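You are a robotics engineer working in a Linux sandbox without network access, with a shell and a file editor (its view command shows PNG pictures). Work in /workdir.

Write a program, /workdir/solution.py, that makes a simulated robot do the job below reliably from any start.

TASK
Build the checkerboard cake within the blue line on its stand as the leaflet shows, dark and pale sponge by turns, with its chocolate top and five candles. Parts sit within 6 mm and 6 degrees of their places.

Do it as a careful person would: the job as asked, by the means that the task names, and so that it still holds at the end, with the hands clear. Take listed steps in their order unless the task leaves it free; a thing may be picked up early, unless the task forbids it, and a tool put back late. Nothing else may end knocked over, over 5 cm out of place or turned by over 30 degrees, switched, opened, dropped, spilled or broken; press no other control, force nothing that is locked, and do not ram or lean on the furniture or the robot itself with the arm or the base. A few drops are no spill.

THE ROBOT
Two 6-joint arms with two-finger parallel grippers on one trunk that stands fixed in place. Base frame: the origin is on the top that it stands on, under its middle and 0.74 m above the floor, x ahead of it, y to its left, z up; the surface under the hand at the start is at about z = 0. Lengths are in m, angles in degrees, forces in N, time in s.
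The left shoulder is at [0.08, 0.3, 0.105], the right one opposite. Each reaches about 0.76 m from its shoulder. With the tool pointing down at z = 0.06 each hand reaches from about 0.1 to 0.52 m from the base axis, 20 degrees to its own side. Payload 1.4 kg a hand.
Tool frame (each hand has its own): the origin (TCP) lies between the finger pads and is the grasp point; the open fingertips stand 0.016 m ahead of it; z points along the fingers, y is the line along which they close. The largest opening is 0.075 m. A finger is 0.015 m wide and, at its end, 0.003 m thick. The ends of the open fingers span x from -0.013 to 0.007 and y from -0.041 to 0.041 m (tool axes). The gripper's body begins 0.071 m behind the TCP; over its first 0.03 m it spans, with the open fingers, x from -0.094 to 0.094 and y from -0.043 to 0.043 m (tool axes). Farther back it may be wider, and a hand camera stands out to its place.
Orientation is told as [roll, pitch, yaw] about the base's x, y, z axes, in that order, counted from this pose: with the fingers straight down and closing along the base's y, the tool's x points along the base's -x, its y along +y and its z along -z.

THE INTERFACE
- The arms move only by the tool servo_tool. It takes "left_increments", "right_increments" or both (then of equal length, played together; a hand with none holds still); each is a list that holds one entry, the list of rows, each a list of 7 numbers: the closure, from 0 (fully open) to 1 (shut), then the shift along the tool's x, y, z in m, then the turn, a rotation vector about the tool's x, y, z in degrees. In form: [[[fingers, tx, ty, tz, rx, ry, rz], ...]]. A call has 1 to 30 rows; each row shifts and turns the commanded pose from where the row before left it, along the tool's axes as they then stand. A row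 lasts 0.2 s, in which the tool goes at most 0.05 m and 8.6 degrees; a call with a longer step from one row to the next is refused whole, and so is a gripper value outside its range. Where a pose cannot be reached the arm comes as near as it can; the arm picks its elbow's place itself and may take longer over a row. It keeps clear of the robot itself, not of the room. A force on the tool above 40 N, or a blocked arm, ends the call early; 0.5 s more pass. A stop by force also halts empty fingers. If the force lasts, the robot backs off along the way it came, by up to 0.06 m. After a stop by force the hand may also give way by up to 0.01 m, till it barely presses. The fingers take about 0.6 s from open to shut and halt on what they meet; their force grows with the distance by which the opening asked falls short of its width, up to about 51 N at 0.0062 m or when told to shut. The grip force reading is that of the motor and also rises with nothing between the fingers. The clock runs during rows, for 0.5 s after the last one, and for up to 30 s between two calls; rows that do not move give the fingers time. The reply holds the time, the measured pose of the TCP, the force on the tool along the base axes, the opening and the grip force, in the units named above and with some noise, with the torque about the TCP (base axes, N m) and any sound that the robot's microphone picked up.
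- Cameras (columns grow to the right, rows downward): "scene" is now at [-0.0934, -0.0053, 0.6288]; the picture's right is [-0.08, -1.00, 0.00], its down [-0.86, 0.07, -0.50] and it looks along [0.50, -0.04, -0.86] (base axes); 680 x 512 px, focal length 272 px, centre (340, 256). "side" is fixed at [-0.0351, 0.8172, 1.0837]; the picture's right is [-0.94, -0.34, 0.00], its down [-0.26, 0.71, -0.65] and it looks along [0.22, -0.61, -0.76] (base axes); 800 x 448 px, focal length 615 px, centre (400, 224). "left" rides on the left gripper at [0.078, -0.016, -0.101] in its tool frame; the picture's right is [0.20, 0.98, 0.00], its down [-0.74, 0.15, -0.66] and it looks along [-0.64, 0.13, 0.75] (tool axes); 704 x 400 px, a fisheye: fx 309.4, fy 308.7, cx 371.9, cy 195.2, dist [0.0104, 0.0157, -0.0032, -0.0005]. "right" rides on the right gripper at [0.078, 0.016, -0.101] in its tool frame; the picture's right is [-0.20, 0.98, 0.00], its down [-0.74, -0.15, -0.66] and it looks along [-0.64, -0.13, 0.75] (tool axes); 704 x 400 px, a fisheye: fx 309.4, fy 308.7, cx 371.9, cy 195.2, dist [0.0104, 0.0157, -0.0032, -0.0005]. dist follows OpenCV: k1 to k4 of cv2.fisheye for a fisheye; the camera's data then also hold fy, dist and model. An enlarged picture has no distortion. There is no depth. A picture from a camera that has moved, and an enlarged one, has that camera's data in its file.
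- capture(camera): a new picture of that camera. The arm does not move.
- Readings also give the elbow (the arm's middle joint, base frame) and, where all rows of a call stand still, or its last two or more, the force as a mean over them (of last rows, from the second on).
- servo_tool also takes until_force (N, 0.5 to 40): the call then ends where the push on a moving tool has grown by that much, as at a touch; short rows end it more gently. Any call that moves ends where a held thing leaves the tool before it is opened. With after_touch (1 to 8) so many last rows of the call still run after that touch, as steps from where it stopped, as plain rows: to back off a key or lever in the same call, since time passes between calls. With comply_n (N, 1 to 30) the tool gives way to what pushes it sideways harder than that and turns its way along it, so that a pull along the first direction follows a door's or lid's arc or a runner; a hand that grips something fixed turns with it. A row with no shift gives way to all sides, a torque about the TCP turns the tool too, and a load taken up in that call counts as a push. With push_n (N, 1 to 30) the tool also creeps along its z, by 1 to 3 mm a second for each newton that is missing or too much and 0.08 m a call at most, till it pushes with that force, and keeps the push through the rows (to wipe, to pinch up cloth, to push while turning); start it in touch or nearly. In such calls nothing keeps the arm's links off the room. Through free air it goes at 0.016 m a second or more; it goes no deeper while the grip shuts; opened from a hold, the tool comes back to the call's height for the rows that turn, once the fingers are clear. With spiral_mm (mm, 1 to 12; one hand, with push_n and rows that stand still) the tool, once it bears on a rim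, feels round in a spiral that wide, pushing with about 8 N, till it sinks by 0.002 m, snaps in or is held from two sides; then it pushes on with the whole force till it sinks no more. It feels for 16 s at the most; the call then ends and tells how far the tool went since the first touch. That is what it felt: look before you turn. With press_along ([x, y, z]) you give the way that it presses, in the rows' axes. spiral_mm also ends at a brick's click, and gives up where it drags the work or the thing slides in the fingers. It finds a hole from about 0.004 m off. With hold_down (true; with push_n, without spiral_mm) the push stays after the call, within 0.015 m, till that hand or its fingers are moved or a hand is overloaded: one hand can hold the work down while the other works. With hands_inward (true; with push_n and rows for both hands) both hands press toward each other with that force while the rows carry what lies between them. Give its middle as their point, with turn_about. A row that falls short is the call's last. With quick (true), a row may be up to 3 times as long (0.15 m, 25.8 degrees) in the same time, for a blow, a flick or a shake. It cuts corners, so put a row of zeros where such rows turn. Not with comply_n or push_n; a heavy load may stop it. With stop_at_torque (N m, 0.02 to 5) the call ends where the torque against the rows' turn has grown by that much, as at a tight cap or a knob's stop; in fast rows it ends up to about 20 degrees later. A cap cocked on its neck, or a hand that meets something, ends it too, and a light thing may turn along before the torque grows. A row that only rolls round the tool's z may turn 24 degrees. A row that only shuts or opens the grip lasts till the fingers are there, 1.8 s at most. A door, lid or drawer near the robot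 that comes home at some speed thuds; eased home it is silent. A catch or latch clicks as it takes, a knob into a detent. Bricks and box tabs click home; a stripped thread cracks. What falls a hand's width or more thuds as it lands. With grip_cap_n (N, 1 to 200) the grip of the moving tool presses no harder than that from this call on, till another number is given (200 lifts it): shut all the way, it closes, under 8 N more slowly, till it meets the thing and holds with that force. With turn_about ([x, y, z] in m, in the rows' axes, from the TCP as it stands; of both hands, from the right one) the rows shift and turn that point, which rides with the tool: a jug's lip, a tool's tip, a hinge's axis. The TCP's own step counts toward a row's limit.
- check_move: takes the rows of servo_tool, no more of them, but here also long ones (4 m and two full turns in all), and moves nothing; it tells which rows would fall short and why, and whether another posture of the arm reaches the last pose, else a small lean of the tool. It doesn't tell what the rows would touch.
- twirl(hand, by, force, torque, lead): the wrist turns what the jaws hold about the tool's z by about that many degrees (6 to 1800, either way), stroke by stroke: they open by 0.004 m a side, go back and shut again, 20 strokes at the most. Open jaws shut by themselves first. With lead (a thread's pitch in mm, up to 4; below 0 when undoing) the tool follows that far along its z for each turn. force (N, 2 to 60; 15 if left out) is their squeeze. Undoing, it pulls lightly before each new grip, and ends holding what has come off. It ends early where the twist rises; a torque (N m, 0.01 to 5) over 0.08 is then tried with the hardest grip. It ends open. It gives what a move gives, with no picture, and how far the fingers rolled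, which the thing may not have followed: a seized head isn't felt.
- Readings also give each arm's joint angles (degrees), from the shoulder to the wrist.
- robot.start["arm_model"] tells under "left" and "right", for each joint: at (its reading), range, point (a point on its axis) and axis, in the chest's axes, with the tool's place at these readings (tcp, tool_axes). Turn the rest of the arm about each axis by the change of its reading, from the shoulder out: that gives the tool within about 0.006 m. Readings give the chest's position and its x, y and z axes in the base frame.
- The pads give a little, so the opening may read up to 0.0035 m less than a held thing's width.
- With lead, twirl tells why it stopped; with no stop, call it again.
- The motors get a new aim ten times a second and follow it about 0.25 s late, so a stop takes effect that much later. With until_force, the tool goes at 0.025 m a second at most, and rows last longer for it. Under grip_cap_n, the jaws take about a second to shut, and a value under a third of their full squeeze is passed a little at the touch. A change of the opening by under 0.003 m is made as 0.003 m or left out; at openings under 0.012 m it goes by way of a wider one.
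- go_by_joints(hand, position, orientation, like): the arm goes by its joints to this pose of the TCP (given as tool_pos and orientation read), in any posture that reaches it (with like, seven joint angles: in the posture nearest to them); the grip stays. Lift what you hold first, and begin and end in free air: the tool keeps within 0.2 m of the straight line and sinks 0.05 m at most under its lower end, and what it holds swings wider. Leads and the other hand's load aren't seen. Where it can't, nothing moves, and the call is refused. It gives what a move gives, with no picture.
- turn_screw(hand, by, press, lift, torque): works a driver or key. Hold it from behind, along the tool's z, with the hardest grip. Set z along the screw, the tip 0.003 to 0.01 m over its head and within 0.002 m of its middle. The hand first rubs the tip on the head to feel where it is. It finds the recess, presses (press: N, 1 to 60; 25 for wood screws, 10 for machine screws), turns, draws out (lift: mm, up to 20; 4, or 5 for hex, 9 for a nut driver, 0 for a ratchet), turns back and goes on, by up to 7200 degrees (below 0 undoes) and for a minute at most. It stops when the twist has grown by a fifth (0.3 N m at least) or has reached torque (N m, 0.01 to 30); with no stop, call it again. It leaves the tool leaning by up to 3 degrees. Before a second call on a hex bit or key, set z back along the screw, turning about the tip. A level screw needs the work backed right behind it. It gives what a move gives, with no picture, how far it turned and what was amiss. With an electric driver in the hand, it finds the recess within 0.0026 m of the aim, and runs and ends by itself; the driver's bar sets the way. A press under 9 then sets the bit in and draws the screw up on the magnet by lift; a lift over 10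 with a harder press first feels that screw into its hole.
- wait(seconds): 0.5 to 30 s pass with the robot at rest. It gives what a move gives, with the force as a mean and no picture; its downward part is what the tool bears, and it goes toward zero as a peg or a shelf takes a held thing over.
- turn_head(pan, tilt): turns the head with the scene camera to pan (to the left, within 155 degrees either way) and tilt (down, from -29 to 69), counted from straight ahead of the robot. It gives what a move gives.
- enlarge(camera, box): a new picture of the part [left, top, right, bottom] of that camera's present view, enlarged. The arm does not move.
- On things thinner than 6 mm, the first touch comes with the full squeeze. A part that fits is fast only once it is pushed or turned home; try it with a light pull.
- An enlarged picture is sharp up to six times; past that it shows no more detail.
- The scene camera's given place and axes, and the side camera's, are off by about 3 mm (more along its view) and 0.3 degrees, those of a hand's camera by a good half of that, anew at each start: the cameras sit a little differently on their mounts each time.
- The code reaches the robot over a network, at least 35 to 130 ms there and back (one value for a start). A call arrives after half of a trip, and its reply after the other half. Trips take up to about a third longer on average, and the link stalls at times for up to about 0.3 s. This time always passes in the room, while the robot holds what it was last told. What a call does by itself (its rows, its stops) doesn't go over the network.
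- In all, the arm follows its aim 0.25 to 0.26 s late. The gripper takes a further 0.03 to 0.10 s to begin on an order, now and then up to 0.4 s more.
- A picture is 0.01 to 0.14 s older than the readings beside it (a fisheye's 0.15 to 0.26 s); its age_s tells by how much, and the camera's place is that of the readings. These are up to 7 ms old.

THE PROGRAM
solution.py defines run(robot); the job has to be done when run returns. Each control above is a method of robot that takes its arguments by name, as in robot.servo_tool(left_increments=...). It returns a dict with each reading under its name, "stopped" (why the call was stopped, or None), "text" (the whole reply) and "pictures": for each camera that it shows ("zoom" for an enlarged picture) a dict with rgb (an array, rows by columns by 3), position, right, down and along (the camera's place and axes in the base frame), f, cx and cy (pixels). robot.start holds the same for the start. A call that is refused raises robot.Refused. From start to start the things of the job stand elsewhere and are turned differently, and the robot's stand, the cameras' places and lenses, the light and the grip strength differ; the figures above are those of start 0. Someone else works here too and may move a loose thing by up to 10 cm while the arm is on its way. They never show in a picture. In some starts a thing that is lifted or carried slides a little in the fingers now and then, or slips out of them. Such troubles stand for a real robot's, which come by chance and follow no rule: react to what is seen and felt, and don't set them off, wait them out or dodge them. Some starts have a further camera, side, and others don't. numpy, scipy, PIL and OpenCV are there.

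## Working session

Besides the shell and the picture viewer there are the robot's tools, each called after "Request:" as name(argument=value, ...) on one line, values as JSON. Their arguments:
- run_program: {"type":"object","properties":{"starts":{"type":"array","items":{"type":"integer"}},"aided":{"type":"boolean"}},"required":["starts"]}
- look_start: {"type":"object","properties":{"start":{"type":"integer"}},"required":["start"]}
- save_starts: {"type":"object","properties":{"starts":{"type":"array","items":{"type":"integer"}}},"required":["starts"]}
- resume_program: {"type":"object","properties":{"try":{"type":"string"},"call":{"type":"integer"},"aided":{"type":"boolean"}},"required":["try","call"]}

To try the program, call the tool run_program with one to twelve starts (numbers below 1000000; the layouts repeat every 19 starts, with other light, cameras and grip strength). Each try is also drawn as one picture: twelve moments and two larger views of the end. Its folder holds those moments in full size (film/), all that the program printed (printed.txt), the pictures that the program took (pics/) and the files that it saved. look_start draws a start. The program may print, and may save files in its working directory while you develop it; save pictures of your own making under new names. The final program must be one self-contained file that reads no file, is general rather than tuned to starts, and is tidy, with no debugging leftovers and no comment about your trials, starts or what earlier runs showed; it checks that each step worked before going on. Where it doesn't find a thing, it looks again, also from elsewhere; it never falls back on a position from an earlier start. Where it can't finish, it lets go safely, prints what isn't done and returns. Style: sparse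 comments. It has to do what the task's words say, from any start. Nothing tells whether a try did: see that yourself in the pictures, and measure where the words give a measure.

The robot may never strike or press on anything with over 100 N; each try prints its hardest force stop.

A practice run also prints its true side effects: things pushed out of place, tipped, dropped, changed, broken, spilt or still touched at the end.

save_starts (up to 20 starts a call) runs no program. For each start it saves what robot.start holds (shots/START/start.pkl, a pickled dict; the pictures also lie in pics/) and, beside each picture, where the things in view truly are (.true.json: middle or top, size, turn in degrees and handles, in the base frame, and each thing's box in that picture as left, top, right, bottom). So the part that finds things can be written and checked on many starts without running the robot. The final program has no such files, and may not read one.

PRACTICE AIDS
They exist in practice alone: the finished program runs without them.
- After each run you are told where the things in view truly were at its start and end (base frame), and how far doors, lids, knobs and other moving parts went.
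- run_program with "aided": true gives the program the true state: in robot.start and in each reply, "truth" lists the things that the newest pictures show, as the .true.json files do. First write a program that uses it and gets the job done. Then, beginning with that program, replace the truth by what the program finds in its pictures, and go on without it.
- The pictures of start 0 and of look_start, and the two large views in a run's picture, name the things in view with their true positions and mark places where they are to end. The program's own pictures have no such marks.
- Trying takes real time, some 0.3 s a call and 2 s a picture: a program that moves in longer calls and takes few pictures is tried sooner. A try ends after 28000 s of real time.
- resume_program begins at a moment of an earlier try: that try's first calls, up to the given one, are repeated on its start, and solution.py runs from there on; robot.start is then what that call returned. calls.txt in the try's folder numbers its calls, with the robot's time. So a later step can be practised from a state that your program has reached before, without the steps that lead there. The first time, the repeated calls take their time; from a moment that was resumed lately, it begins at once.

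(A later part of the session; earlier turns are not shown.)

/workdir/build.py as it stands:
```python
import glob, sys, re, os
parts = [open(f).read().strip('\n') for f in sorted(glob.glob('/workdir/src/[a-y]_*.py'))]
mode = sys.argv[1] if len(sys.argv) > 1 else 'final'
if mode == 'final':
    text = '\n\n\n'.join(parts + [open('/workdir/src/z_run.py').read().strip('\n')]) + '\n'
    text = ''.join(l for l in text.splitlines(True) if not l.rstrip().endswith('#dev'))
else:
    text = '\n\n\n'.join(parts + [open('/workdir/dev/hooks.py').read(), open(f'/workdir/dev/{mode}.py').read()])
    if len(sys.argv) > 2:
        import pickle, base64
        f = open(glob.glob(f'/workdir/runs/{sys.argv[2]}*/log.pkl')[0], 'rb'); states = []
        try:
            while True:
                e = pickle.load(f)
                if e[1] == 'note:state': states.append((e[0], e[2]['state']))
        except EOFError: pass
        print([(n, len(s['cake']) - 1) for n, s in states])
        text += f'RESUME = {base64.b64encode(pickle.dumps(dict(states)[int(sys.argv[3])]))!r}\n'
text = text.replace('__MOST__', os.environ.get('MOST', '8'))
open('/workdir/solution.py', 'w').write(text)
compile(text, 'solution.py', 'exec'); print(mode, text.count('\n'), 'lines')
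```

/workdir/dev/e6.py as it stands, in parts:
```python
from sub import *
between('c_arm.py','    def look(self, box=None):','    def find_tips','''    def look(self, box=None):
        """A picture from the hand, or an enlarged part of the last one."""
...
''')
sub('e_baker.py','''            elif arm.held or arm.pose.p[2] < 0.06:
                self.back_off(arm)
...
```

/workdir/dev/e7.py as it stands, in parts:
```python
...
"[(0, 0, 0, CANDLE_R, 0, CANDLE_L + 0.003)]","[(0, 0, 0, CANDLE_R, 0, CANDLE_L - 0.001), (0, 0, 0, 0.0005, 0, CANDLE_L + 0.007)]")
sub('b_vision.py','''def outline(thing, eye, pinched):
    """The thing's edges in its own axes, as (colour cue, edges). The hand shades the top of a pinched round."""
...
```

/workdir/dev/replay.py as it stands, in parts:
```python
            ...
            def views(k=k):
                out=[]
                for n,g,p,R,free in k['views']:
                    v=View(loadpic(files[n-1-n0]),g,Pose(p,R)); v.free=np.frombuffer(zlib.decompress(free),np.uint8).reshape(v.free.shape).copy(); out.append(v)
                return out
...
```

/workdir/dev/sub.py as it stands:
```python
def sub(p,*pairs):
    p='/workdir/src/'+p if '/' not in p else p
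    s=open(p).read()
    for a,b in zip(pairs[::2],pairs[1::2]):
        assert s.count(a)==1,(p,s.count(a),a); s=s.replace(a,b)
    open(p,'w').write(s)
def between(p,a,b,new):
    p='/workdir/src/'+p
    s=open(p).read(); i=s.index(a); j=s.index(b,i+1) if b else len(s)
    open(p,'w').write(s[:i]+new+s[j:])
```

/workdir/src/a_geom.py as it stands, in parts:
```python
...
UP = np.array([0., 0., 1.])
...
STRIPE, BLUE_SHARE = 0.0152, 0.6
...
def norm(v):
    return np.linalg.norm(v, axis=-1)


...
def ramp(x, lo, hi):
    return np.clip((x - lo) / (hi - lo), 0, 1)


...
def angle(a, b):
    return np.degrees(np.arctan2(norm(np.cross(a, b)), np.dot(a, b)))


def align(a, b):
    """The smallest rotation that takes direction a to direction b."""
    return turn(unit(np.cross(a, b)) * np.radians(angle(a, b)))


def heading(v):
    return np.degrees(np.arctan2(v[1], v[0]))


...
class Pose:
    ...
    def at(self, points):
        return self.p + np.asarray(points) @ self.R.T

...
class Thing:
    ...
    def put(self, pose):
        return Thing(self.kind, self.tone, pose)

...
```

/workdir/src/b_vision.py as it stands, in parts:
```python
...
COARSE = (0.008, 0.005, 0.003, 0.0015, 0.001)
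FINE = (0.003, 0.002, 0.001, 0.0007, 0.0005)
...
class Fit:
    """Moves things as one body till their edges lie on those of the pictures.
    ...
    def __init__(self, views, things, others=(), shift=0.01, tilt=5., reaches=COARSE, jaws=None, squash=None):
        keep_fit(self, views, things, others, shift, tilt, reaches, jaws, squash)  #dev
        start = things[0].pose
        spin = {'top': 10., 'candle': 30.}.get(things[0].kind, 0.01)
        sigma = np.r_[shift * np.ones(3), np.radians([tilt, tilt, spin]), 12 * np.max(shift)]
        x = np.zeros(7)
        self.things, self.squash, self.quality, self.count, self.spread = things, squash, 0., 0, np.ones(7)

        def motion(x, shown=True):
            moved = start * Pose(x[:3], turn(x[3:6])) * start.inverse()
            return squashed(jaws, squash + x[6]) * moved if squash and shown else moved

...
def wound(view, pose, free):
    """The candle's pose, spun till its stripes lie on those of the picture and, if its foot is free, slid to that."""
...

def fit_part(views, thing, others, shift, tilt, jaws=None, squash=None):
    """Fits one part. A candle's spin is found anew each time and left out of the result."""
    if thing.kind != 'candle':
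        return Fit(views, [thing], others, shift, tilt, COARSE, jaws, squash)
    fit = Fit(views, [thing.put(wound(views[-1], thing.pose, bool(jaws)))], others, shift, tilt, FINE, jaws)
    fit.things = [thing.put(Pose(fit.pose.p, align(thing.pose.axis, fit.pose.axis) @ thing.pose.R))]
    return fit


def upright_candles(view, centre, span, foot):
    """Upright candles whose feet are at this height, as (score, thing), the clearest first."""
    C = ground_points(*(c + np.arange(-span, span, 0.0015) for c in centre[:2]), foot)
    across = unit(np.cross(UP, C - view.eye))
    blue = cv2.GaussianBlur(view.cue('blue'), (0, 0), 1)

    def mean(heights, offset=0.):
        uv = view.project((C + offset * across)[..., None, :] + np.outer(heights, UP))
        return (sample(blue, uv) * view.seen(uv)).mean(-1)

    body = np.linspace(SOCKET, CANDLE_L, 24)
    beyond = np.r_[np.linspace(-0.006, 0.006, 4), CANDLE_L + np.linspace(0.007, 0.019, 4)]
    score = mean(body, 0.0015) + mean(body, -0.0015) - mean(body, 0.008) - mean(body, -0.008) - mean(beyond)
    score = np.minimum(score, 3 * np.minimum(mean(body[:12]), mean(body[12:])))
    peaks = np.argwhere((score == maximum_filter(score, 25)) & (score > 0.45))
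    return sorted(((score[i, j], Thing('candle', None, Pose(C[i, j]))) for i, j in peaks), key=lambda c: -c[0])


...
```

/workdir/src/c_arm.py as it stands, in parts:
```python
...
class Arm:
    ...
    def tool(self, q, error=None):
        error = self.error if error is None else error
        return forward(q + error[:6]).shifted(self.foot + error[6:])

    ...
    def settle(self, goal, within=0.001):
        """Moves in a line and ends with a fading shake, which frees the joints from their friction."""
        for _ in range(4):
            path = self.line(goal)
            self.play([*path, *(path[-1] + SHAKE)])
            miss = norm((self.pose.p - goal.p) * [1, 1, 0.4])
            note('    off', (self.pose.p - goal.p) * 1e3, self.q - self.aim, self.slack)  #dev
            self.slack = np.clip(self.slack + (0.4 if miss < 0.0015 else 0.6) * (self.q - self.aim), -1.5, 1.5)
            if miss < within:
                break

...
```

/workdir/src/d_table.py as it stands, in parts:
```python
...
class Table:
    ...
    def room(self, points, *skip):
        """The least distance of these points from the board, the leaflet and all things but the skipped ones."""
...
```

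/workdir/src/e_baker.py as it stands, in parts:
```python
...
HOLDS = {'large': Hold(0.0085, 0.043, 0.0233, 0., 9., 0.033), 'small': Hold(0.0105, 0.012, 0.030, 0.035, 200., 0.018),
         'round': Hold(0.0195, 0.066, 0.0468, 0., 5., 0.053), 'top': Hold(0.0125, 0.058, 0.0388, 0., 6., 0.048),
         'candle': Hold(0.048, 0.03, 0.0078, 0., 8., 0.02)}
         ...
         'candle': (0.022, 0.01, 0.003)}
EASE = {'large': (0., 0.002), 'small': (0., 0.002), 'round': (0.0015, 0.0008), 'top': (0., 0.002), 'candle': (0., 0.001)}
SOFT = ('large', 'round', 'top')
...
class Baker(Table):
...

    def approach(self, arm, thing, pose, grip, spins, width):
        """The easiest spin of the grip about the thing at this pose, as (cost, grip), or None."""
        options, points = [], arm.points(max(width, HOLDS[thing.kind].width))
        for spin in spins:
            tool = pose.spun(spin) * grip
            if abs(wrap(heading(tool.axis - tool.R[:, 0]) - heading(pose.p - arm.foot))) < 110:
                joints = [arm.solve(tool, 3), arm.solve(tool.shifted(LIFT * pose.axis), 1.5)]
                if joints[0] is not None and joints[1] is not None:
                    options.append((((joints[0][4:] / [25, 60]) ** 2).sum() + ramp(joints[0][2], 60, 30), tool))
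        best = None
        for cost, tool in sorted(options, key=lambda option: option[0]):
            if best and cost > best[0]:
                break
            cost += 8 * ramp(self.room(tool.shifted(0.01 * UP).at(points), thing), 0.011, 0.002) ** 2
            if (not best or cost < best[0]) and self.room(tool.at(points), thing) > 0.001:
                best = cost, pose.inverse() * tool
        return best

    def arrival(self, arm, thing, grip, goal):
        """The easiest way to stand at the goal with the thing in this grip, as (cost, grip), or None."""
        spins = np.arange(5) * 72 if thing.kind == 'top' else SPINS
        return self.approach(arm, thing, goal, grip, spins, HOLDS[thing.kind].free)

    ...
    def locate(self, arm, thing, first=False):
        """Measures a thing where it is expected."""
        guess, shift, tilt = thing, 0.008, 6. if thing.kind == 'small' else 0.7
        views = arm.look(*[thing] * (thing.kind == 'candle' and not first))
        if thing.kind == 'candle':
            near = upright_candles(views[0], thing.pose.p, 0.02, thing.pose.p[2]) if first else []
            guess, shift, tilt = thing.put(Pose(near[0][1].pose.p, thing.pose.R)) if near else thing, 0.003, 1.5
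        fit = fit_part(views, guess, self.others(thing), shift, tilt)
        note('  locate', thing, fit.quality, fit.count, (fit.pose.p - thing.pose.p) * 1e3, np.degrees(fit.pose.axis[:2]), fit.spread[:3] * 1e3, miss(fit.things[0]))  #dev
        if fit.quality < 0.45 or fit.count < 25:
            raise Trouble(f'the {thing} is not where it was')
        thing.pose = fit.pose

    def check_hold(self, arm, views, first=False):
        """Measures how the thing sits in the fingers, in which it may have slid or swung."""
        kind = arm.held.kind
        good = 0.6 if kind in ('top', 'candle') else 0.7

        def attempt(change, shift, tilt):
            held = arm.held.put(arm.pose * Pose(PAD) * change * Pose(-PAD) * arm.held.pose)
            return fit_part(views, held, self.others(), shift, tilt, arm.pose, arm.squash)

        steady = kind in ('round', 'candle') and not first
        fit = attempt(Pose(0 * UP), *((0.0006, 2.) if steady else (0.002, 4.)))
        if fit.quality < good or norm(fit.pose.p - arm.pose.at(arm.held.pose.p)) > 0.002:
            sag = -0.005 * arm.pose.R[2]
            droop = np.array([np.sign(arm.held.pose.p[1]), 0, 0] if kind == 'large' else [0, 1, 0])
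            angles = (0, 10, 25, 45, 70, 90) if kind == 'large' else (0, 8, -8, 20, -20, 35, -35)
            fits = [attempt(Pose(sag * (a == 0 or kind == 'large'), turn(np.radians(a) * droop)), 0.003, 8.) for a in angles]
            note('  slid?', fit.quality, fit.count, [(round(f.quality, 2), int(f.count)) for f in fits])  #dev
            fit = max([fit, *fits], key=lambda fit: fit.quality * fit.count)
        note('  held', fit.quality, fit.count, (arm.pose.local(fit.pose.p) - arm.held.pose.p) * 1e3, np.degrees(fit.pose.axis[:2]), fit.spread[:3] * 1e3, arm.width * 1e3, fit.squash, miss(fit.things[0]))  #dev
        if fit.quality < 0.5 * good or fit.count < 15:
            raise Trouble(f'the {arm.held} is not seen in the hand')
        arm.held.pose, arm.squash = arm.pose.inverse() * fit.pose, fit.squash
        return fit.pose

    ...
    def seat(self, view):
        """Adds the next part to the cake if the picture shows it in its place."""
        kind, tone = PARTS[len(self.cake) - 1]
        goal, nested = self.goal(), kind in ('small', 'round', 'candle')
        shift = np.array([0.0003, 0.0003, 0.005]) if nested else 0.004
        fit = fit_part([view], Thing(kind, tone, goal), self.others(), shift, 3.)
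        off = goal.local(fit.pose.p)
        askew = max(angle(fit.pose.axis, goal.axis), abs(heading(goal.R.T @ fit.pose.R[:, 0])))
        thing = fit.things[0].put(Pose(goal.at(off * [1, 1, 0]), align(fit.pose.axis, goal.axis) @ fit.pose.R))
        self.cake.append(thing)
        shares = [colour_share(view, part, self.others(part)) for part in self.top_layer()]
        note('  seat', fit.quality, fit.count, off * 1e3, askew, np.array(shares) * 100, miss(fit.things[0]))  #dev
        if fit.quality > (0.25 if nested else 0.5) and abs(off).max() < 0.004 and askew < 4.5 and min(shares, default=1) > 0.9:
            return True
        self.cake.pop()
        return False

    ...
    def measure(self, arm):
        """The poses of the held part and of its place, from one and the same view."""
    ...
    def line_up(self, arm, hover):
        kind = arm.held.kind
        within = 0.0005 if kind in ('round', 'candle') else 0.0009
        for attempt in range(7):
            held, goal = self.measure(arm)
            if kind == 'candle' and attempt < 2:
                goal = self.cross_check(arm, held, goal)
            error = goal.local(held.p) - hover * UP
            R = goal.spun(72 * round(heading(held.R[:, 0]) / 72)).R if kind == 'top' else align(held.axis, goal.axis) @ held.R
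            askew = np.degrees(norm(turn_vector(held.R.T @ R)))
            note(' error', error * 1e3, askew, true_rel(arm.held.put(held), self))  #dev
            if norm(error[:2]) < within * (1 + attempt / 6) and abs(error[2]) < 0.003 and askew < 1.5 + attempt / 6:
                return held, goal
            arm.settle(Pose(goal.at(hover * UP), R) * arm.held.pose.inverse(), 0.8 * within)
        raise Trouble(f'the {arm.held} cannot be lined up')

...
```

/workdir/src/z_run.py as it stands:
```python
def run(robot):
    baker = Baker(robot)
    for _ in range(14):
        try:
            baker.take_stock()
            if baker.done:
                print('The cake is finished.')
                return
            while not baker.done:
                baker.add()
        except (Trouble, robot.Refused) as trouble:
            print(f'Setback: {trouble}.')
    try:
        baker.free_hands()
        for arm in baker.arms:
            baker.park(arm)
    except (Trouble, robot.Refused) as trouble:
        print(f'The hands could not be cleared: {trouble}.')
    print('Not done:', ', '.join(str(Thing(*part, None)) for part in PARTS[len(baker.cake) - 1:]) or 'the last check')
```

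```bash
cd /workdir/dev; export PYTHONPATH=/workdir/dev; cat > /tmp/ed2.py <<'EOF'
from sub import *
between('b_vision.py',"def fit_part(","def upright_candles",'''def fit_part(views, thing, others, shift, tilt, jaws=None, squash=None, wind=True):
    if thing.kind != 'candle':
        return Fit(views, [thing], others, shift, tilt, COARSE, jaws, squash)
    pose = wound(views[-1], thing.pose, bool(jaws)) if wind else thing.pose
    return Fit(views, [thing.put(pose)], others, shift, tilt, FINE, jaws)


''')
sub('b_vision.py',"spin = {'top': 10., 'candle': 30.}","spin = {'top': 10., 'candle': 80 * np.min(shift) / STRIPE}")
sub('c_arm.py',"(self.q - self.aim), -1.5, 1.5)","(self.q - self.aim), -2.5, 2.5)")
sub('e_baker.py',"""        thing.pose = fit.pose

    def check_hold""","""        thing.pose = fit.pose if thing.kind == 'top' else Pose(fit.pose.p, align(thing.pose.axis, fit.pose.axis) @ thing.pose.R)

    def check_hold""",
"""        def attempt(change, shift, tilt):""","""        def attempt(change, shift, tilt, wind=True):""",
"arm.pose, arm.squash)\n\n        steady","arm.pose, arm.squash, wind)\n\n        steady",
"fit = attempt(Pose(0 * UP), *((0.0006, 2.) if steady else (0.002, 4.)))\n        if fit.quality < good or norm(fit.pose.p - arm.pose.at(arm.held.pose.p)) > 0.002:",
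"""fit = attempt(Pose(0 * UP), *((0.0006, 2.) if steady else (0.002, 4.)), first)
        foot = arm.pose.at(arm.held.pose.p)
        hidden = kind == 'candle' and self.room(foot[None]) < 0
        if (fit.quality < good or norm(fit.pose.p - foot) > 0.002) and not hidden:""",
"within = 0.0005 if kind in ('round', 'candle') else 0.0009","within = {'round': 0.0005, 'candle': 0.0007}.get(kind, 0.0009)",
"if kind == 'candle' and attempt < 2:","if kind == 'candle' and attempt == 1:",
"'candle': (0., 0.001)}","'candle': (0.0006, 0.0012)}",
"if norm(error[:2]) < within","if attempt >= (kind == 'candle') and norm(error[:2]) < within",
"def approach(self, arm, thing, pose, grip, spins, width):","def approach(self, arm, thing, pose, grip, spins, width, watched=False):",
"""                    options.append((((joints[0][4:] / [25, 60]) ** 2).sum() + ramp(joints[0][2], 60, 30), tool))""",
"""                    parallax = angle(pose.p - self.head['position'], pose.p - tool.at(arm.lens.p))
                    cost = ((joints[0][4:] / [25, 60]) ** 2).sum() + ramp(joints[0][2], 60, 30)
                    options.append((cost + 3 * watched * ramp(parallax, 28, 8), tool))""",
"spins, HOLDS[thing.kind].free)","spins, HOLDS[thing.kind].free, thing.kind == 'candle')",
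"""            held, goal = self.measure(arm)
            *aside""","""            try:
                held, goal = self.measure(arm)
            except Trouble:
                return False
            *aside""")
EOF
python3 /tmp/ed2.py; cd ..; MOST=1 python3 build.py x_full 020_start15 30
```

```text
[(0, 9), (30, 10), (65, 10), (141, 10), (175, 10), (208, 10)]
x_full 1459 lines
```

Request:
resume_program(try="020_start15", call=340, aided=true)

```text
start 15: the program ran to its end; ended at 723 s after 35 calls; force stops 0; side effects: none; picture: runs/024_start15/film.png
truly, at the start (base frame, m): cake stand middle [0.417, -0.27, 0.034], turned -90.0 degrees; chocolate sponge round middle [0.312, -0.43, 0.027], turned -90.0 degrees; small vanilla sponge ring middle [0.247, -0.65, 0.027], turned -180.0 degrees; large chocolate sponge ring middle [0.454, 0.09, 0.027], turned -90.0 degrees; vanilla sponge round middle [0.397, -0.43, 0.027], turned -90.0 degrees; small chocolate sponge ring middle [0.15, -0.486, 0.013], turned 105.0 degrees; large vanilla sponge ring middle [0.29, 0.09, 0.027], turned -90.0 degrees; chocolate sponge round middle [0.481, -0.452, 0.027], turned -139.0 degrees; small vanilla sponge ring middle [0.292, -0.07, 0.027], turned -90.0 degrees; large chocolate sponge ring middle [0.452, -0.075, 0.027], turned -90.0 degrees; chocolate cake top middle [0.442, -0.6, 0.026], turned -90.0 degrees; birthday candle middle [0.244, -0.19, 0.054], turned -90.0 degrees; birthday candle middle [0.244, -0.235, 0.054], turned -90.0 degrees; birthday candle middle [0.244, -0.28, 0.054], turned -90.0 degrees; birthday candle middle [0.244, -0.325, 0.054], turned -90.0 degrees; birthday candle middle [0.244, -0.37, 0.054], turned -90.0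 degrees
truly, at the end (base frame, m): cake stand middle [0.417, -0.27, 0.034], turned -90.0 degrees; large chocolate sponge ring middle [0.418, -0.269, 0.119], turned -127.0 degrees; large vanilla sponge ring middle [0.418, -0.269, 0.093], turned -135.0 degrees; large chocolate sponge ring middle [0.415, -0.27, 0.067], turned -109.0 degrees; chocolate cake top middle [0.416, -0.267, 0.144], turned -18.0 degrees; birthday candle middle [0.469, -0.267, 0.172], turned -96.0 degrees; birthday candle middle [0.244, -0.235, 0.054], turned -90.0 degrees; birthday candle middle [0.244, -0.28, 0.054], turned -90.0 degrees; birthday candle middle [0.244, -0.325, 0.054], turned -90.0 degrees; birthday candle middle [0.244, -0.37, 0.054], turned -90.0 degrees; birch pastry board middle [0.372, -0.27, 0.017], turned -90.0 degrees; cake leaflet middle [0.644, -0.285, 0.133], turned -89.0 degrees; folded red t-shirt middle [0.229, 0.605, 0.031], turned -89.0 degrees; folded blue t-shirt middle [0.232, 0.609, 0.01], turned -91.0 degrees
10 the candle has not stayed in its place
gave up
```

```bash
cd /workdir; grep -E "PLAN|cross|error|down|seat|TROUBLE|CRASH|slid |gripped" runs/024*/notes.txt | sed -E 's/ +/ /g; s/\[ /[/g' | cut -c1-170 | head -70
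```

```text
c0 p1 [1s cpu 1] PLAN candle right 1.67 lean 28.0 None
c12 p6 gripped 6.9 32.4
c15 p8 slid [-0.3 -0.5 -0.5]
c18 p10 error [-5.3 -0.9 20.1] 0.78 | true rel [-5. -1. 40.5]
c25 p13 cross 0.84 114.87 0.8 72.35 step 2.23 depth 2.23 sin 0.41 rest 0.18
c25 p13 error [0.5 -0.7 -1.2] 0.17 | true rel [0. -1. 21.5]
c28 p15 down [0.1 0. 0. ] 0.18 10.0 | true rel [-1. 0. 10.5]
c31 p17 down [0.4 -0.2 -1.8] 0.74 3.0 | true rel [-1. 0. 1.5]
c35 p18 seat 0.53 65.94 [0. -0.2 -0.1] 100.12 [] | true [469. -267. 172.] t0 miss [4.3 -2. -2.3]
c35 p18 TROUBLE the candle has not stayed in its place
```

```bash
cd /workdir/dev; export PYTHONPATH=/workdir/dev; cat > /tmp/ed2.py <<'EOF'
from sub import *
sub('e_baker.py',"abs(heading(goal.R.T @ fit.pose.R[:, 0])))","abs(heading(goal.R.T @ fit.pose.R[:, 0])) * (kind == 'top'))",
"askew < 4.5 and","askew < (7 if kind == 'candle' else 4.5) and")
EOF
python3 /tmp/ed2.py; cd ..; MOST=1 python3 build.py x_full 020_start15 30
```

```text
[(0, 9), (30, 10), (65, 10), (141, 10), (175, 10), (208, 10)]
x_full 1459 lines
```

Request:
resume_program(try="020_start15", call=340, aided=true)

```text
start 15: the program ran to its end; ended at 993 s after 215 calls; force stops 0; side effects: none; picture: runs/025_start15/film.png
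truly, at the start (base frame, m): cake stand middle [0.417, -0.27, 0.034], turned -90.0 degrees; chocolate sponge round middle [0.312, -0.43, 0.027], turned -90.0 degrees; small vanilla sponge ring middle [0.247, -0.65, 0.027], turned -180.0 degrees; large chocolate sponge ring middle [0.454, 0.09, 0.027], turned -90.0 degrees; vanilla sponge round middle [0.397, -0.43, 0.027], turned -90.0 degrees; small chocolate sponge ring middle [0.15, -0.486, 0.013], turned 105.0 degrees; large vanilla sponge ring middle [0.29, 0.09, 0.027], turned -90.0 degrees; chocolate sponge round middle [0.481, -0.452, 0.027], turned -139.0 degrees; small vanilla sponge ring middle [0.292, -0.07, 0.027], turned -90.0 degrees; large chocolate sponge ring middle [0.452, -0.075, 0.027], turned -90.0 degrees; chocolate cake top middle [0.442, -0.6, 0.026], turned -90.0 degrees; birthday candle middle [0.244, -0.19, 0.054], turned -90.0 degrees; birthday candle middle [0.244, -0.235, 0.054], turned -90.0 degrees; birthday candle middle [0.244, -0.28, 0.054], turned -90.0 degrees; birthday candle middle [0.244, -0.325, 0.054], turned -90.0 degrees; birthday candle middle [0.244, -0.37, 0.054], turned -90.0 degrees
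truly, at the end (base frame, m): cake stand middle [0.417, -0.27, 0.034], turned -90.0 degrees; large chocolate sponge ring middle [0.418, -0.269, 0.119], turned -127.0 degrees; large vanilla sponge ring middle [0.418, -0.269, 0.093], turned -135.0 degrees; large chocolate sponge ring middle [0.415, -0.27, 0.067], turned -109.0 degrees; chocolate cake top middle [0.416, -0.267, 0.144], turned -18.0 degrees; birthday candle middle [0.47, -0.267, 0.172], turned -97.0 degrees; birthday candle middle [0.372, -0.236, 0.172], turned -74.0 degrees; birthday candle middle [0.373, -0.299, 0.172], turned -63.0 degrees; birthday candle middle [0.433, -0.319, 0.172], turned -44.0 degrees; birthday candle middle [0.432, -0.216, 0.172], turned -27.0 degrees; folded red t-shirt middle [0.229, 0.605, 0.031], turned -89.0 degrees; folded blue t-shirt middle [0.232, 0.609, 0.01], turned -91.0 degrees; birch pastry board middle [0.372, -0.27, 0.017], turned -90.0 degrees; cake leaflet middle [0.644, -0.285, 0.133], turned -89.0 degrees
finished
```

```bash
cd /workdir; grep -E "PLAN|cross|error|down|seat|TROUBLE|CRASH|slid |review" runs/025*/notes.txt | sed -E 's/ +/ /g; s/\[ /[/g' | cut -c1-170 | head -70
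```

```text
c0 p1 [1s cpu 1] PLAN candle right 1.67 lean 28.0 None
c16 p8 slid [-0.9 -0.6 -0.5]
c19 p10 error [-6.2 0.6 19. ] 0.5 | true rel [-6. 1. 39.5]
c27 p13 cross 0.82 109.27 0.8 72.83 step 1.66 depth 1.66 sin 0.41 rest 0.08
c27 p13 error [-0.1 -1. -1.7] 0.52 | true rel [-1. -1. 20.5]
c30 p15 error [-0.9 -0.1 0.1] 0.35 | true rel [-1. 0. 22.5]
c33 p17 down [0.1 -0.1 -0.6] 0.46 10.0 | true rel [0. 0. 9.5]
c36 p19 down [-0.2 0. -1.9] 0.18 3.0 | true rel [0. 0. 1.5]
c40 p20 seat 0.57 71.15 [-0.1 -0.1 0.4] 0.06 [] | true [470. -267. 172.] t0 miss [3.2 -2.8 -1.7]
c40 p20 [140s cpu 7] PLAN candle right 1.67 lean 28.0 None
c54 p27 slid [-1.2 -0.7 -0.4]
c57 p29 error [-0.3 -6.5 14.4] 0.66 | true rel [-1. -7.3 37.5]
c65 p32 cross 0.66 104.26 0.84 65.2 step -0.94 depth 0.72 sin 0.46 rest 0.26
c65 p32 error [-2.3 -0.4 0.7] 0.24 | true rel [-2. -1.3 23.5]
c68 p34 error [-1.1 -0.2 0.3] 0.16 | true rel [-1. -1.3 22.5]
c73 p36 error [-1.1 -0.5 -0.4] 0.37 | true rel [-1. -2.3 22.5]
c78 p38 error [-0.7 -0.9 0.1] 0.27 | true rel [-1. -2.3 22.5]
c84 p40 error [-0.1 -0.4 -0.9] 0.08 | true rel [0. -1.3 21.5]
c87 p42 down [-0.2 -0. -0.1] 0.9 10.0 | true rel [0. -1.3 10.5]
c90 p44 down [-0.1 -0.7 1.3] 0.75 3.0 | true rel [0. -2.3 4.5]
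c94 p45 seat 0.55 60.43 [0. -0.1 -0.3] 0.85 [] | true [432. -216. 172.] t0 miss [4. -1.6 -2.4]
c94 p45 [314s cpu 13] PLAN candle right 1.95 lean 28.0 None
c108 p52 slid [-0.8 -0.6 -1. ]
c111 p54 error [-3.2 -4.6 15.4] 0.99 | true rel [-2. -3.7 36.5]
c119 p57 cross 0.62 75.56 0.77 60.8 step 0.4 depth 1.12 sin 0.52 rest 0.09
c119 p57 error [-0.4 -1.2 -0.2] 0.69 | true rel [-1. 0.3 21.5]
c122 p59 error [-0.8 0.2 0.6] 0.05 | true rel [-1. 1.3 22.5]
c125 p61 down [0.1 0.6 -1.2] 0.3 10.0 | true rel [0. 1.3 9.5]
c128 p63 down [0.4 0.3 -0.1] 0.74 3.0 | true rel [0. 1.3 3.5]
c132 p64 seat 0.61 65.18 [0. 0.1 0.3] 0.77 [] | true [433. -319. 172.] t0 miss [1.2 -1.2 -1.5]
c132 p64 [414s cpu 16] PLAN candle right 0.88 lean 24.0 None
c146 p71 slid [-0.9 -0.8 -0.5]
c149 p73 error [-5.3 -0.3 17.5] 1.02 | true rel [-5.5 -0.3 39.5]
c157 p76 cross 0.74 92.29 0.81 69.27 step -0.04 depth 1.08 sin 0.52 rest 0.17
c157 p76 error [-0.9 -1.2 -0.6] 0.18 | true rel [-0.5 -2.3 21.5]
c162 p78 error [-0.5 -0.1 0.3] 0.15 | true rel [0.5 -1.3 22.5]
c165 p80 down [-0.5 -0.4 -0.3] 0.65 10.0 | true rel [0.5 -1.3 10.5]
c168 p82 down [-0.8 0.1 -0.4] 0.93 3.0 | true rel [0.5 -1.3 2.5]
c172 p83 seat 0.66 79.68 [-0.1 0.1 -0.6] 0.98 [] | true [372. -236. 172.] t0 miss [3.3 -1.3 -3.3]
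c172 p83 [550s cpu 19] PLAN candle right 1.32 lean 24.0 None
c185 p90 slid [-0.3 -0.6 0.9]
c188 p92 error [-3.7 -0.7 14.2] 0.37 | true rel [-3.5 -0.7 36.5]
c196 p95 cross 0.74 87.55 0.89 74.68 step -0.19 depth 0.89 sin 0.44 rest 0.05
c196 p95 error [-1.3 -1.4 -0.4] 0.07 | true rel [-0.5 -0.7 21.5]
c200 p97 error [-0.4 -0.8 0.2] 0.23 | true rel [0.5 -0.7 22.5]
c203 p99 down [-0.4 -0.3 0. ] 0.13 10.0 | true rel [0.5 0.3 10.5]
c206 p101 down [-0. -0.2 -0.1] 0.1 3.0 | true rel [1.5 0.3 2.5]
c210 p102 seat 0.63 70.3 [-0. -0. 0.1] 0.23 [] | true [373. -299. 172.] t0 miss [1.9 -1.8 -1.8]
c215 p104 review 0.8 93.45 [-0. -1.2 0.6] 0.4
c215 p104 review 0.77 83.87 [0.1 -2.1 0.9] 0.62
c215 p104 review 0.81 87.97 [-0.1 -1.2 0.6] 0.31
c215 p104 review 0.87 97.05 [0. -1.6 0.8] 0.55
c215 p104 review 0.92 99.53 [-0.1 -1. 0.9] 0.38
```

View /workdir/runs/025_start15/film.png

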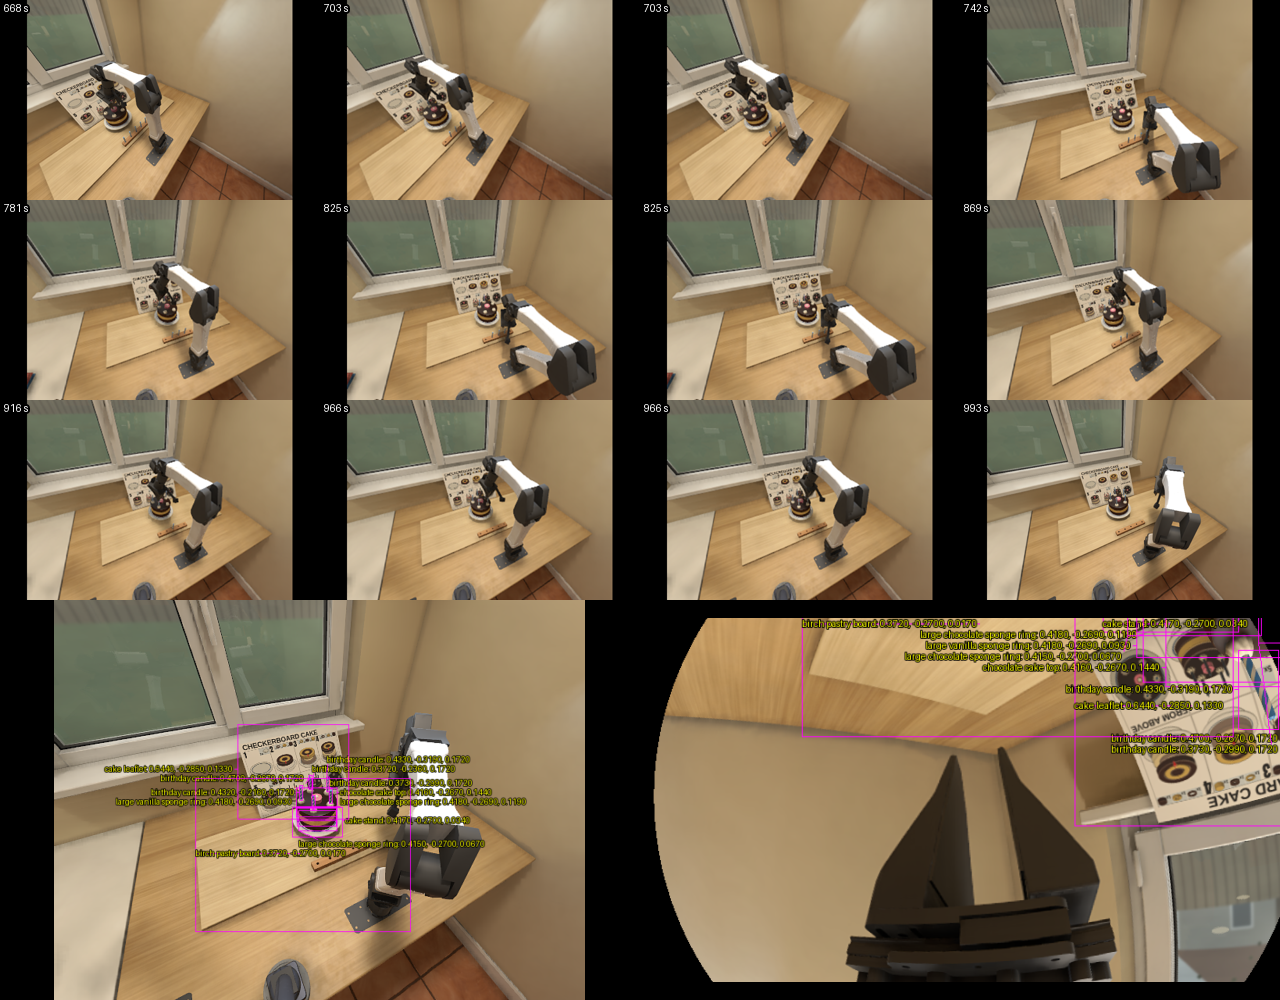

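```bash
cd /workdir; nproc; free -g | head -2; df -h /workdir | tail -1; du -sh runs; git init -q 2>/dev/null; git add src dev/*.py build.py >/dev/null 2>&1; git -c user.name=a -c user.email=a@b commit -qm "candles work" ; MOST=6 python3 build.py x_full
```

```text
2
               total        used        free      shared  buff/cache   available
Mem:               3           0           3           0           0           3
/dev/vda        252G  2.5G   79G   3% /
937M	runs
x_full 1458 linesbash: git: command not found
```

```bash
cd /workdir; mkdir -p bak; cp -r src bak/src_1223
```

```text
(no output)
```

Request:
run_program(starts=[0,3,8,14], aided=true)

```text
start 0: the program ran to its end; ended at 1596 s after 848 calls; force stops 0; side effects: sponge core1 broken; sponge core2 broken; picture: runs/026_start0/film.png
truly, at the start (base frame, m): cake stand middle [0.417, -0.07, 0.034], turned -90.0 degrees; chocolate sponge round middle [0.312, -0.23, 0.027], turned -90.0 degrees; small vanilla sponge ring middle [0.241, -0.476, 0.027], turned 3.0 degrees; large chocolate sponge ring middle [0.454, 0.29, 0.027], turned -90.0 degrees; vanilla sponge round middle [0.397, -0.253, 0.027], turned 139.0 degrees; small chocolate sponge ring middle [0.22, -0.331, 0.027], turned 63.0 degrees; large vanilla sponge ring middle [0.29, 0.29, 0.027], turned -90.0 degrees; chocolate sponge round middle [0.479, -0.214, 0.027], turned 159.0 degrees; small vanilla sponge ring middle [0.292, 0.13, 0.027], turned -90.0 degrees; large chocolate sponge ring middle [0.452, 0.125, 0.027], turned -90.0 degrees; chocolate cake top middle [0.442, -0.4, 0.026], turned -90.0 degrees; birthday candle middle [0.244, 0.01, 0.054], turned -90.0 degrees; birthday candle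 middle [0.244, -0.035, 0.054], turned -90.0 degrees; birthday candle middle [0.244, -0.08, 0.054], turned -90.0 degrees; birthday candle middle [0.244, -0.125, 0.054], turned -90.0 degrees; birthday candle middle [0.244, -0.17, 0.054], turned -90.0 degrees
truly, at the end (base frame, m): cake stand middle [0.417, -0.07, 0.034], turned -90.0 degrees; chocolate sponge round middle [0.418, -0.072, 0.119], turned -151.0 degrees; small vanilla sponge ring middle [0.417, -0.071, 0.119], turned 90.0 degrees; large chocolate sponge ring middle [0.414, -0.072, 0.067], turned -124.0 degrees; vanilla sponge round middle [0.419, -0.072, 0.093], turned 163.0 degrees; small chocolate sponge ring middle [0.419, -0.072, 0.093], turned 136.0 degrees; large vanilla sponge ring middle [0.417, -0.072, 0.093], turned -113.0 degrees; chocolate sponge round middle [0.414, -0.074, 0.067], turned -175.0 degrees; small vanilla sponge ring middle [0.414, -0.073, 0.067], turned -102.0 degrees; large chocolate sponge ring middle [0.419, -0.07, 0.119], turned -90.0 degrees; chocolate cake top middle [0.417, -0.07, 0.144], turned -20.0 degrees; birthday candle middle [0.435, -0.019, 0.172], turned -107.0 degrees; birthday candle middle [0.375, -0.037, 0.172], turned -98.0 degrees; birthday candle middle [0.373, -0.101, 0.172], turned -97.0 degrees; birthday candle middle [0.433, -0.122, 0.172], turned -109.0 degrees; birthday candle middle [0.471, -0.072, 0.172], turned -88.0 degrees
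3 the pale large ring cannot be put in its place as it is held
6 the dark large ring cannot be put in its place as it is held
8 the dark round cannot be lined up
8 the right hand cannot reach its goal
8 the right hand cannot reach its goal
14 the candle is not where it was
gave up

start 3: the program ran to its end; ended at 1018 s after 514 calls; force stops 0; side effects: sponge core2 broken; sponge core0 is still touched; picture: runs/026_start3/film.png
truly, at the start (base frame, m): cake stand middle [0.416, -0.058, 0.034], turned -90.0 degrees; chocolate sponge round middle [0.311, -0.218, 0.027], turned -90.0 degrees; small vanilla sponge ring middle [0.223, -0.454, 0.027], turned -40.0 degrees; large chocolate sponge ring middle [0.453, 0.302, 0.027], turned -90.0 degrees; vanilla sponge round middle [0.373, -0.254, 0.027], turned 6.0 degrees; small chocolate sponge ring middle [0.276, -0.323, 0.027], turned -90.0 degrees; large vanilla sponge ring middle [0.289, 0.302, 0.027], turned -90.0 degrees; chocolate sponge round middle [0.484, -0.262, 0.027], turned -132.0 degrees; small vanilla sponge ring middle [0.291, 0.142, 0.027], turned -90.0 degrees; large chocolate sponge ring middle [0.451, 0.137, 0.027], turned -90.0 degrees; chocolate cake top middle [0.441, -0.388, 0.026], turned -90.0 degrees; birthday candle middle [0.243, 0.022, 0.054], turned -90.0 degrees; birthday candle middle [0.243, -0.023, 0.054], turned -90.0 degrees; birthday candle middle [0.243, -0.068, 0.054], turned -90.0 degrees; birthday candle middle [0.243, -0.113, 0.054], turned -90.0 degrees; birthday candle middle [0.243, -0.158, 0.054], turned -90.0 degrees
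truly, at the end (base frame, m): cake stand middle [0.416, -0.058, 0.034], turned -90.0 degrees; chocolate sponge round middle [0.415, -0.062, 0.092], turned -81.0 degrees; small vanilla sponge ring middle [0.223, -0.454, 0.027], turned -40.0 degrees; large chocolate sponge ring middle [0.453, 0.302, 0.027], turned -90.0 degrees; vanilla sponge round middle [0.373, -0.254, 0.027], turned 6.0 degrees; small chocolate sponge ring middle [0.276, -0.323, 0.027], turned -90.0 degrees; large vanilla sponge ring middle [0.289, 0.302, 0.027], turned -90.0 degrees; chocolate sponge round middle [0.463, 0.142, 0.027], turned -94.0 degrees; small vanilla sponge ring middle [0.414, -0.062, 0.067], turned -103.0 degrees; large chocolate sponge ring middle [0.414, -0.061, 0.067], turned -117.0 degrees; chocolate cake top middle [0.441, -0.388, 0.026], turned -90.0 degrees; birthday candle middle [0.243, 0.022, 0.054], turned -90.0 degrees; birthday candle middle [0.243, -0.023, 0.054], turned -90.0 degrees; birthday candle middle [0.243, -0.068, 0.054], turned -90.0 degrees; birthday candle middle [0.243, -0.113, 0.054], turned -90.0 degrees; birthday candle middle [0.243, -0.158, 0.054], turned -90.0 degrees
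2 the dark round is not where it was
2 the dark round does not go down into its place
2 the right hand cannot reach its goal
2 the dark round does not go down into its place
2 the dark round does not go down into its place
2 the dark round does not go down into its place
gave up

start 8: the program ran to its end; ended at 1359 s after 668 calls; force stops 0; side effects: none; picture: runs/026_start8/film.png
truly, at the start (base frame, m): cake stand middle [0.415, -0.191, 0.034], turned -90.0 degrees; chocolate sponge round middle [0.31, -0.351, 0.027], turned -90.0 degrees; small vanilla sponge ring middle [0.19, -0.579, 0.023], turned -89.0 degrees; large chocolate sponge ring middle [0.452, 0.169, 0.027], turned -90.0 degrees; vanilla sponge round middle [0.389, -0.38, 0.027], turned -60.0 degrees; small chocolate sponge ring middle [0.166, -0.431, 0.02], turned 11.0 degrees; large vanilla sponge ring middle [0.288, 0.169, 0.027], turned -90.0 degrees; chocolate sponge round middle [0.467, -0.329, 0.027], turned -167.0 degrees; small vanilla sponge ring middle [0.29, 0.009, 0.027], turned -90.0 degrees; large chocolate sponge ring middle [0.45, 0.004, 0.027], turned -90.0 degrees; chocolate cake top middle [0.439, -0.521, 0.026], turned -90.0 degrees; birthday candle middle [0.242, -0.111, 0.054], turned -90.0 degrees; birthday candle middle [0.242, -0.156, 0.054], turned -90.0 degrees; birthday candle middle [0.242, -0.201, 0.054], turned -90.0 degrees; birthday candle middle [0.242, -0.246, 0.054], turned -90.0 degrees; birthday candle middle [0.242, -0.291, 0.054], turned -90.0 degrees
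truly, at the end (base frame, m): cake stand middle [0.415, -0.191, 0.034], turned -90.0 degrees; chocolate sponge round middle [0.416, -0.193, 0.067], turned -69.0 degrees; small vanilla sponge ring middle [0.416, -0.189, 0.119], turned -78.0 degrees; large chocolate sponge ring middle [0.416, -0.19, 0.119], turned -156.0 degrees; vanilla sponge round middle [0.414, -0.192, 0.093], turned 76.0 degrees; large vanilla sponge ring middle [0.416, -0.191, 0.093], turned -129.0 degrees; chocolate sponge round middle [0.416, -0.19, 0.119], turned 166.0 degrees; small vanilla sponge ring middle [0.415, -0.192, 0.067], turned -123.0 degrees; large chocolate sponge ring middle [0.414, -0.191, 0.067], turned -110.0 degrees; chocolate cake top middle [0.412, -0.188, 0.144], turned -17.0 degrees; birthday candle middle [0.242, -0.111, 0.054], turned -90.0 degrees; birthday candle middle [0.242, -0.156, 0.054], turned -90.0 degrees; birthday candle middle [0.242, -0.201, 0.054], turned -90.0 degrees; birthday candle middle [0.242, -0.246, 0.054], turned -90.0 degrees; birthday candle middle [0.242, -0.291, 0.054], turned -90.0 degrees; folded red t-shirt middle [0.229, 0.705, 0.031], turned -89.0 degrees
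5 the right hand cannot reach its goal
8 the dark round does not go down into its place
8 the dark round does not go down into its place
9 the right arm was stopped: stopped in row 5 (right hand): the held thing left the tool; the commanded pose is now the measured one
7 no pale small ring is within reach
7 no pale small ring is within reach
gave up

start 14: the program ran to its end; ended at 543 s after 275 calls; force stops 0; side effects: none; picture: runs/026_start14/film.png
truly, at the start (base frame, m): cake stand middle [0.417, -0.22, 0.034], turned -90.0 degrees; chocolate sponge round middle [0.312, -0.38, 0.027], turned -90.0 degrees; small vanilla sponge ring middle [0.148, -0.456, 0.013], turned 19.0 degrees; large chocolate sponge ring middle [0.454, 0.14, 0.027], turned -90.0 degrees; vanilla sponge round middle [0.395, -0.42, 0.027], turned 42.0 degrees; small chocolate sponge ring middle [0.186, -0.61, 0.022], turned 110.0 degrees; large vanilla sponge ring middle [0.29, 0.14, 0.027], turned -90.0 degrees; chocolate sponge round middle [0.48, -0.404, 0.027], turned -111.0 degrees; small vanilla sponge ring middle [0.292, -0.02, 0.027], turned -90.0 degrees; large chocolate sponge ring middle [0.452, -0.025, 0.027], turned -90.0 degrees; chocolate cake top middle [0.442, -0.55, 0.026], turned -90.0 degrees; birthday candle middle [0.244, -0.14, 0.054], turned -90.0 degrees; birthday candle middle [0.244, -0.185, 0.054], turned -90.0 degrees; birthday candle middle [0.244, -0.23, 0.054], turned -90.0 degrees; birthday candle middle [0.244, -0.275, 0.054], turned -90.0 degrees; birthday candle middle [0.244, -0.32, 0.054], turned -90.0 degrees
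truly, at the end (base frame, m): cake stand middle [0.417, -0.22, 0.034], turned -90.0 degrees; chocolate sponge round middle [0.312, -0.38, 0.027], turned -90.0 degrees; small vanilla sponge ring middle [0.148, -0.456, 0.013], turned 19.0 degrees; large chocolate sponge ring middle [0.454, 0.14, 0.027], turned -90.0 degrees; vanilla sponge round middle [0.417, -0.221, 0.108], turned 67.0 degrees; small chocolate sponge ring middle [0.418, -0.221, 0.093], turned -153.0 degrees; large vanilla sponge ring middle [0.417, -0.221, 0.093], turned -140.0 degrees; chocolate sponge round middle [0.418, -0.219, 0.067], turned -87.0 degrees; small vanilla sponge ring middle [0.418, -0.219, 0.067], turned -124.0 degrees; large chocolate sponge ring middle [0.418, -0.219, 0.067], turned -116.0 degrees; chocolate cake top middle [0.442, -0.55, 0.026], turned -90.0 degrees; birthday candle middle [0.244, -0.14, 0.054], turned -90.0 degrees; birthday candle middle [0.244, -0.185, 0.054], turned -90.0 degrees; birthday candle middle [0.244, -0.23, 0.054], turned -90.0 degrees; birthday candle middle [0.244, -0.275, 0.054], turned -90.0 degrees; birthday candle middle [0.244, -0.32, 0.054], turned -90.0 degrees
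5 the pale round has not stayed in its place
5 no pale round is within reach
5 no pale round is within reach
5 no pale round is within reach
gave up
```

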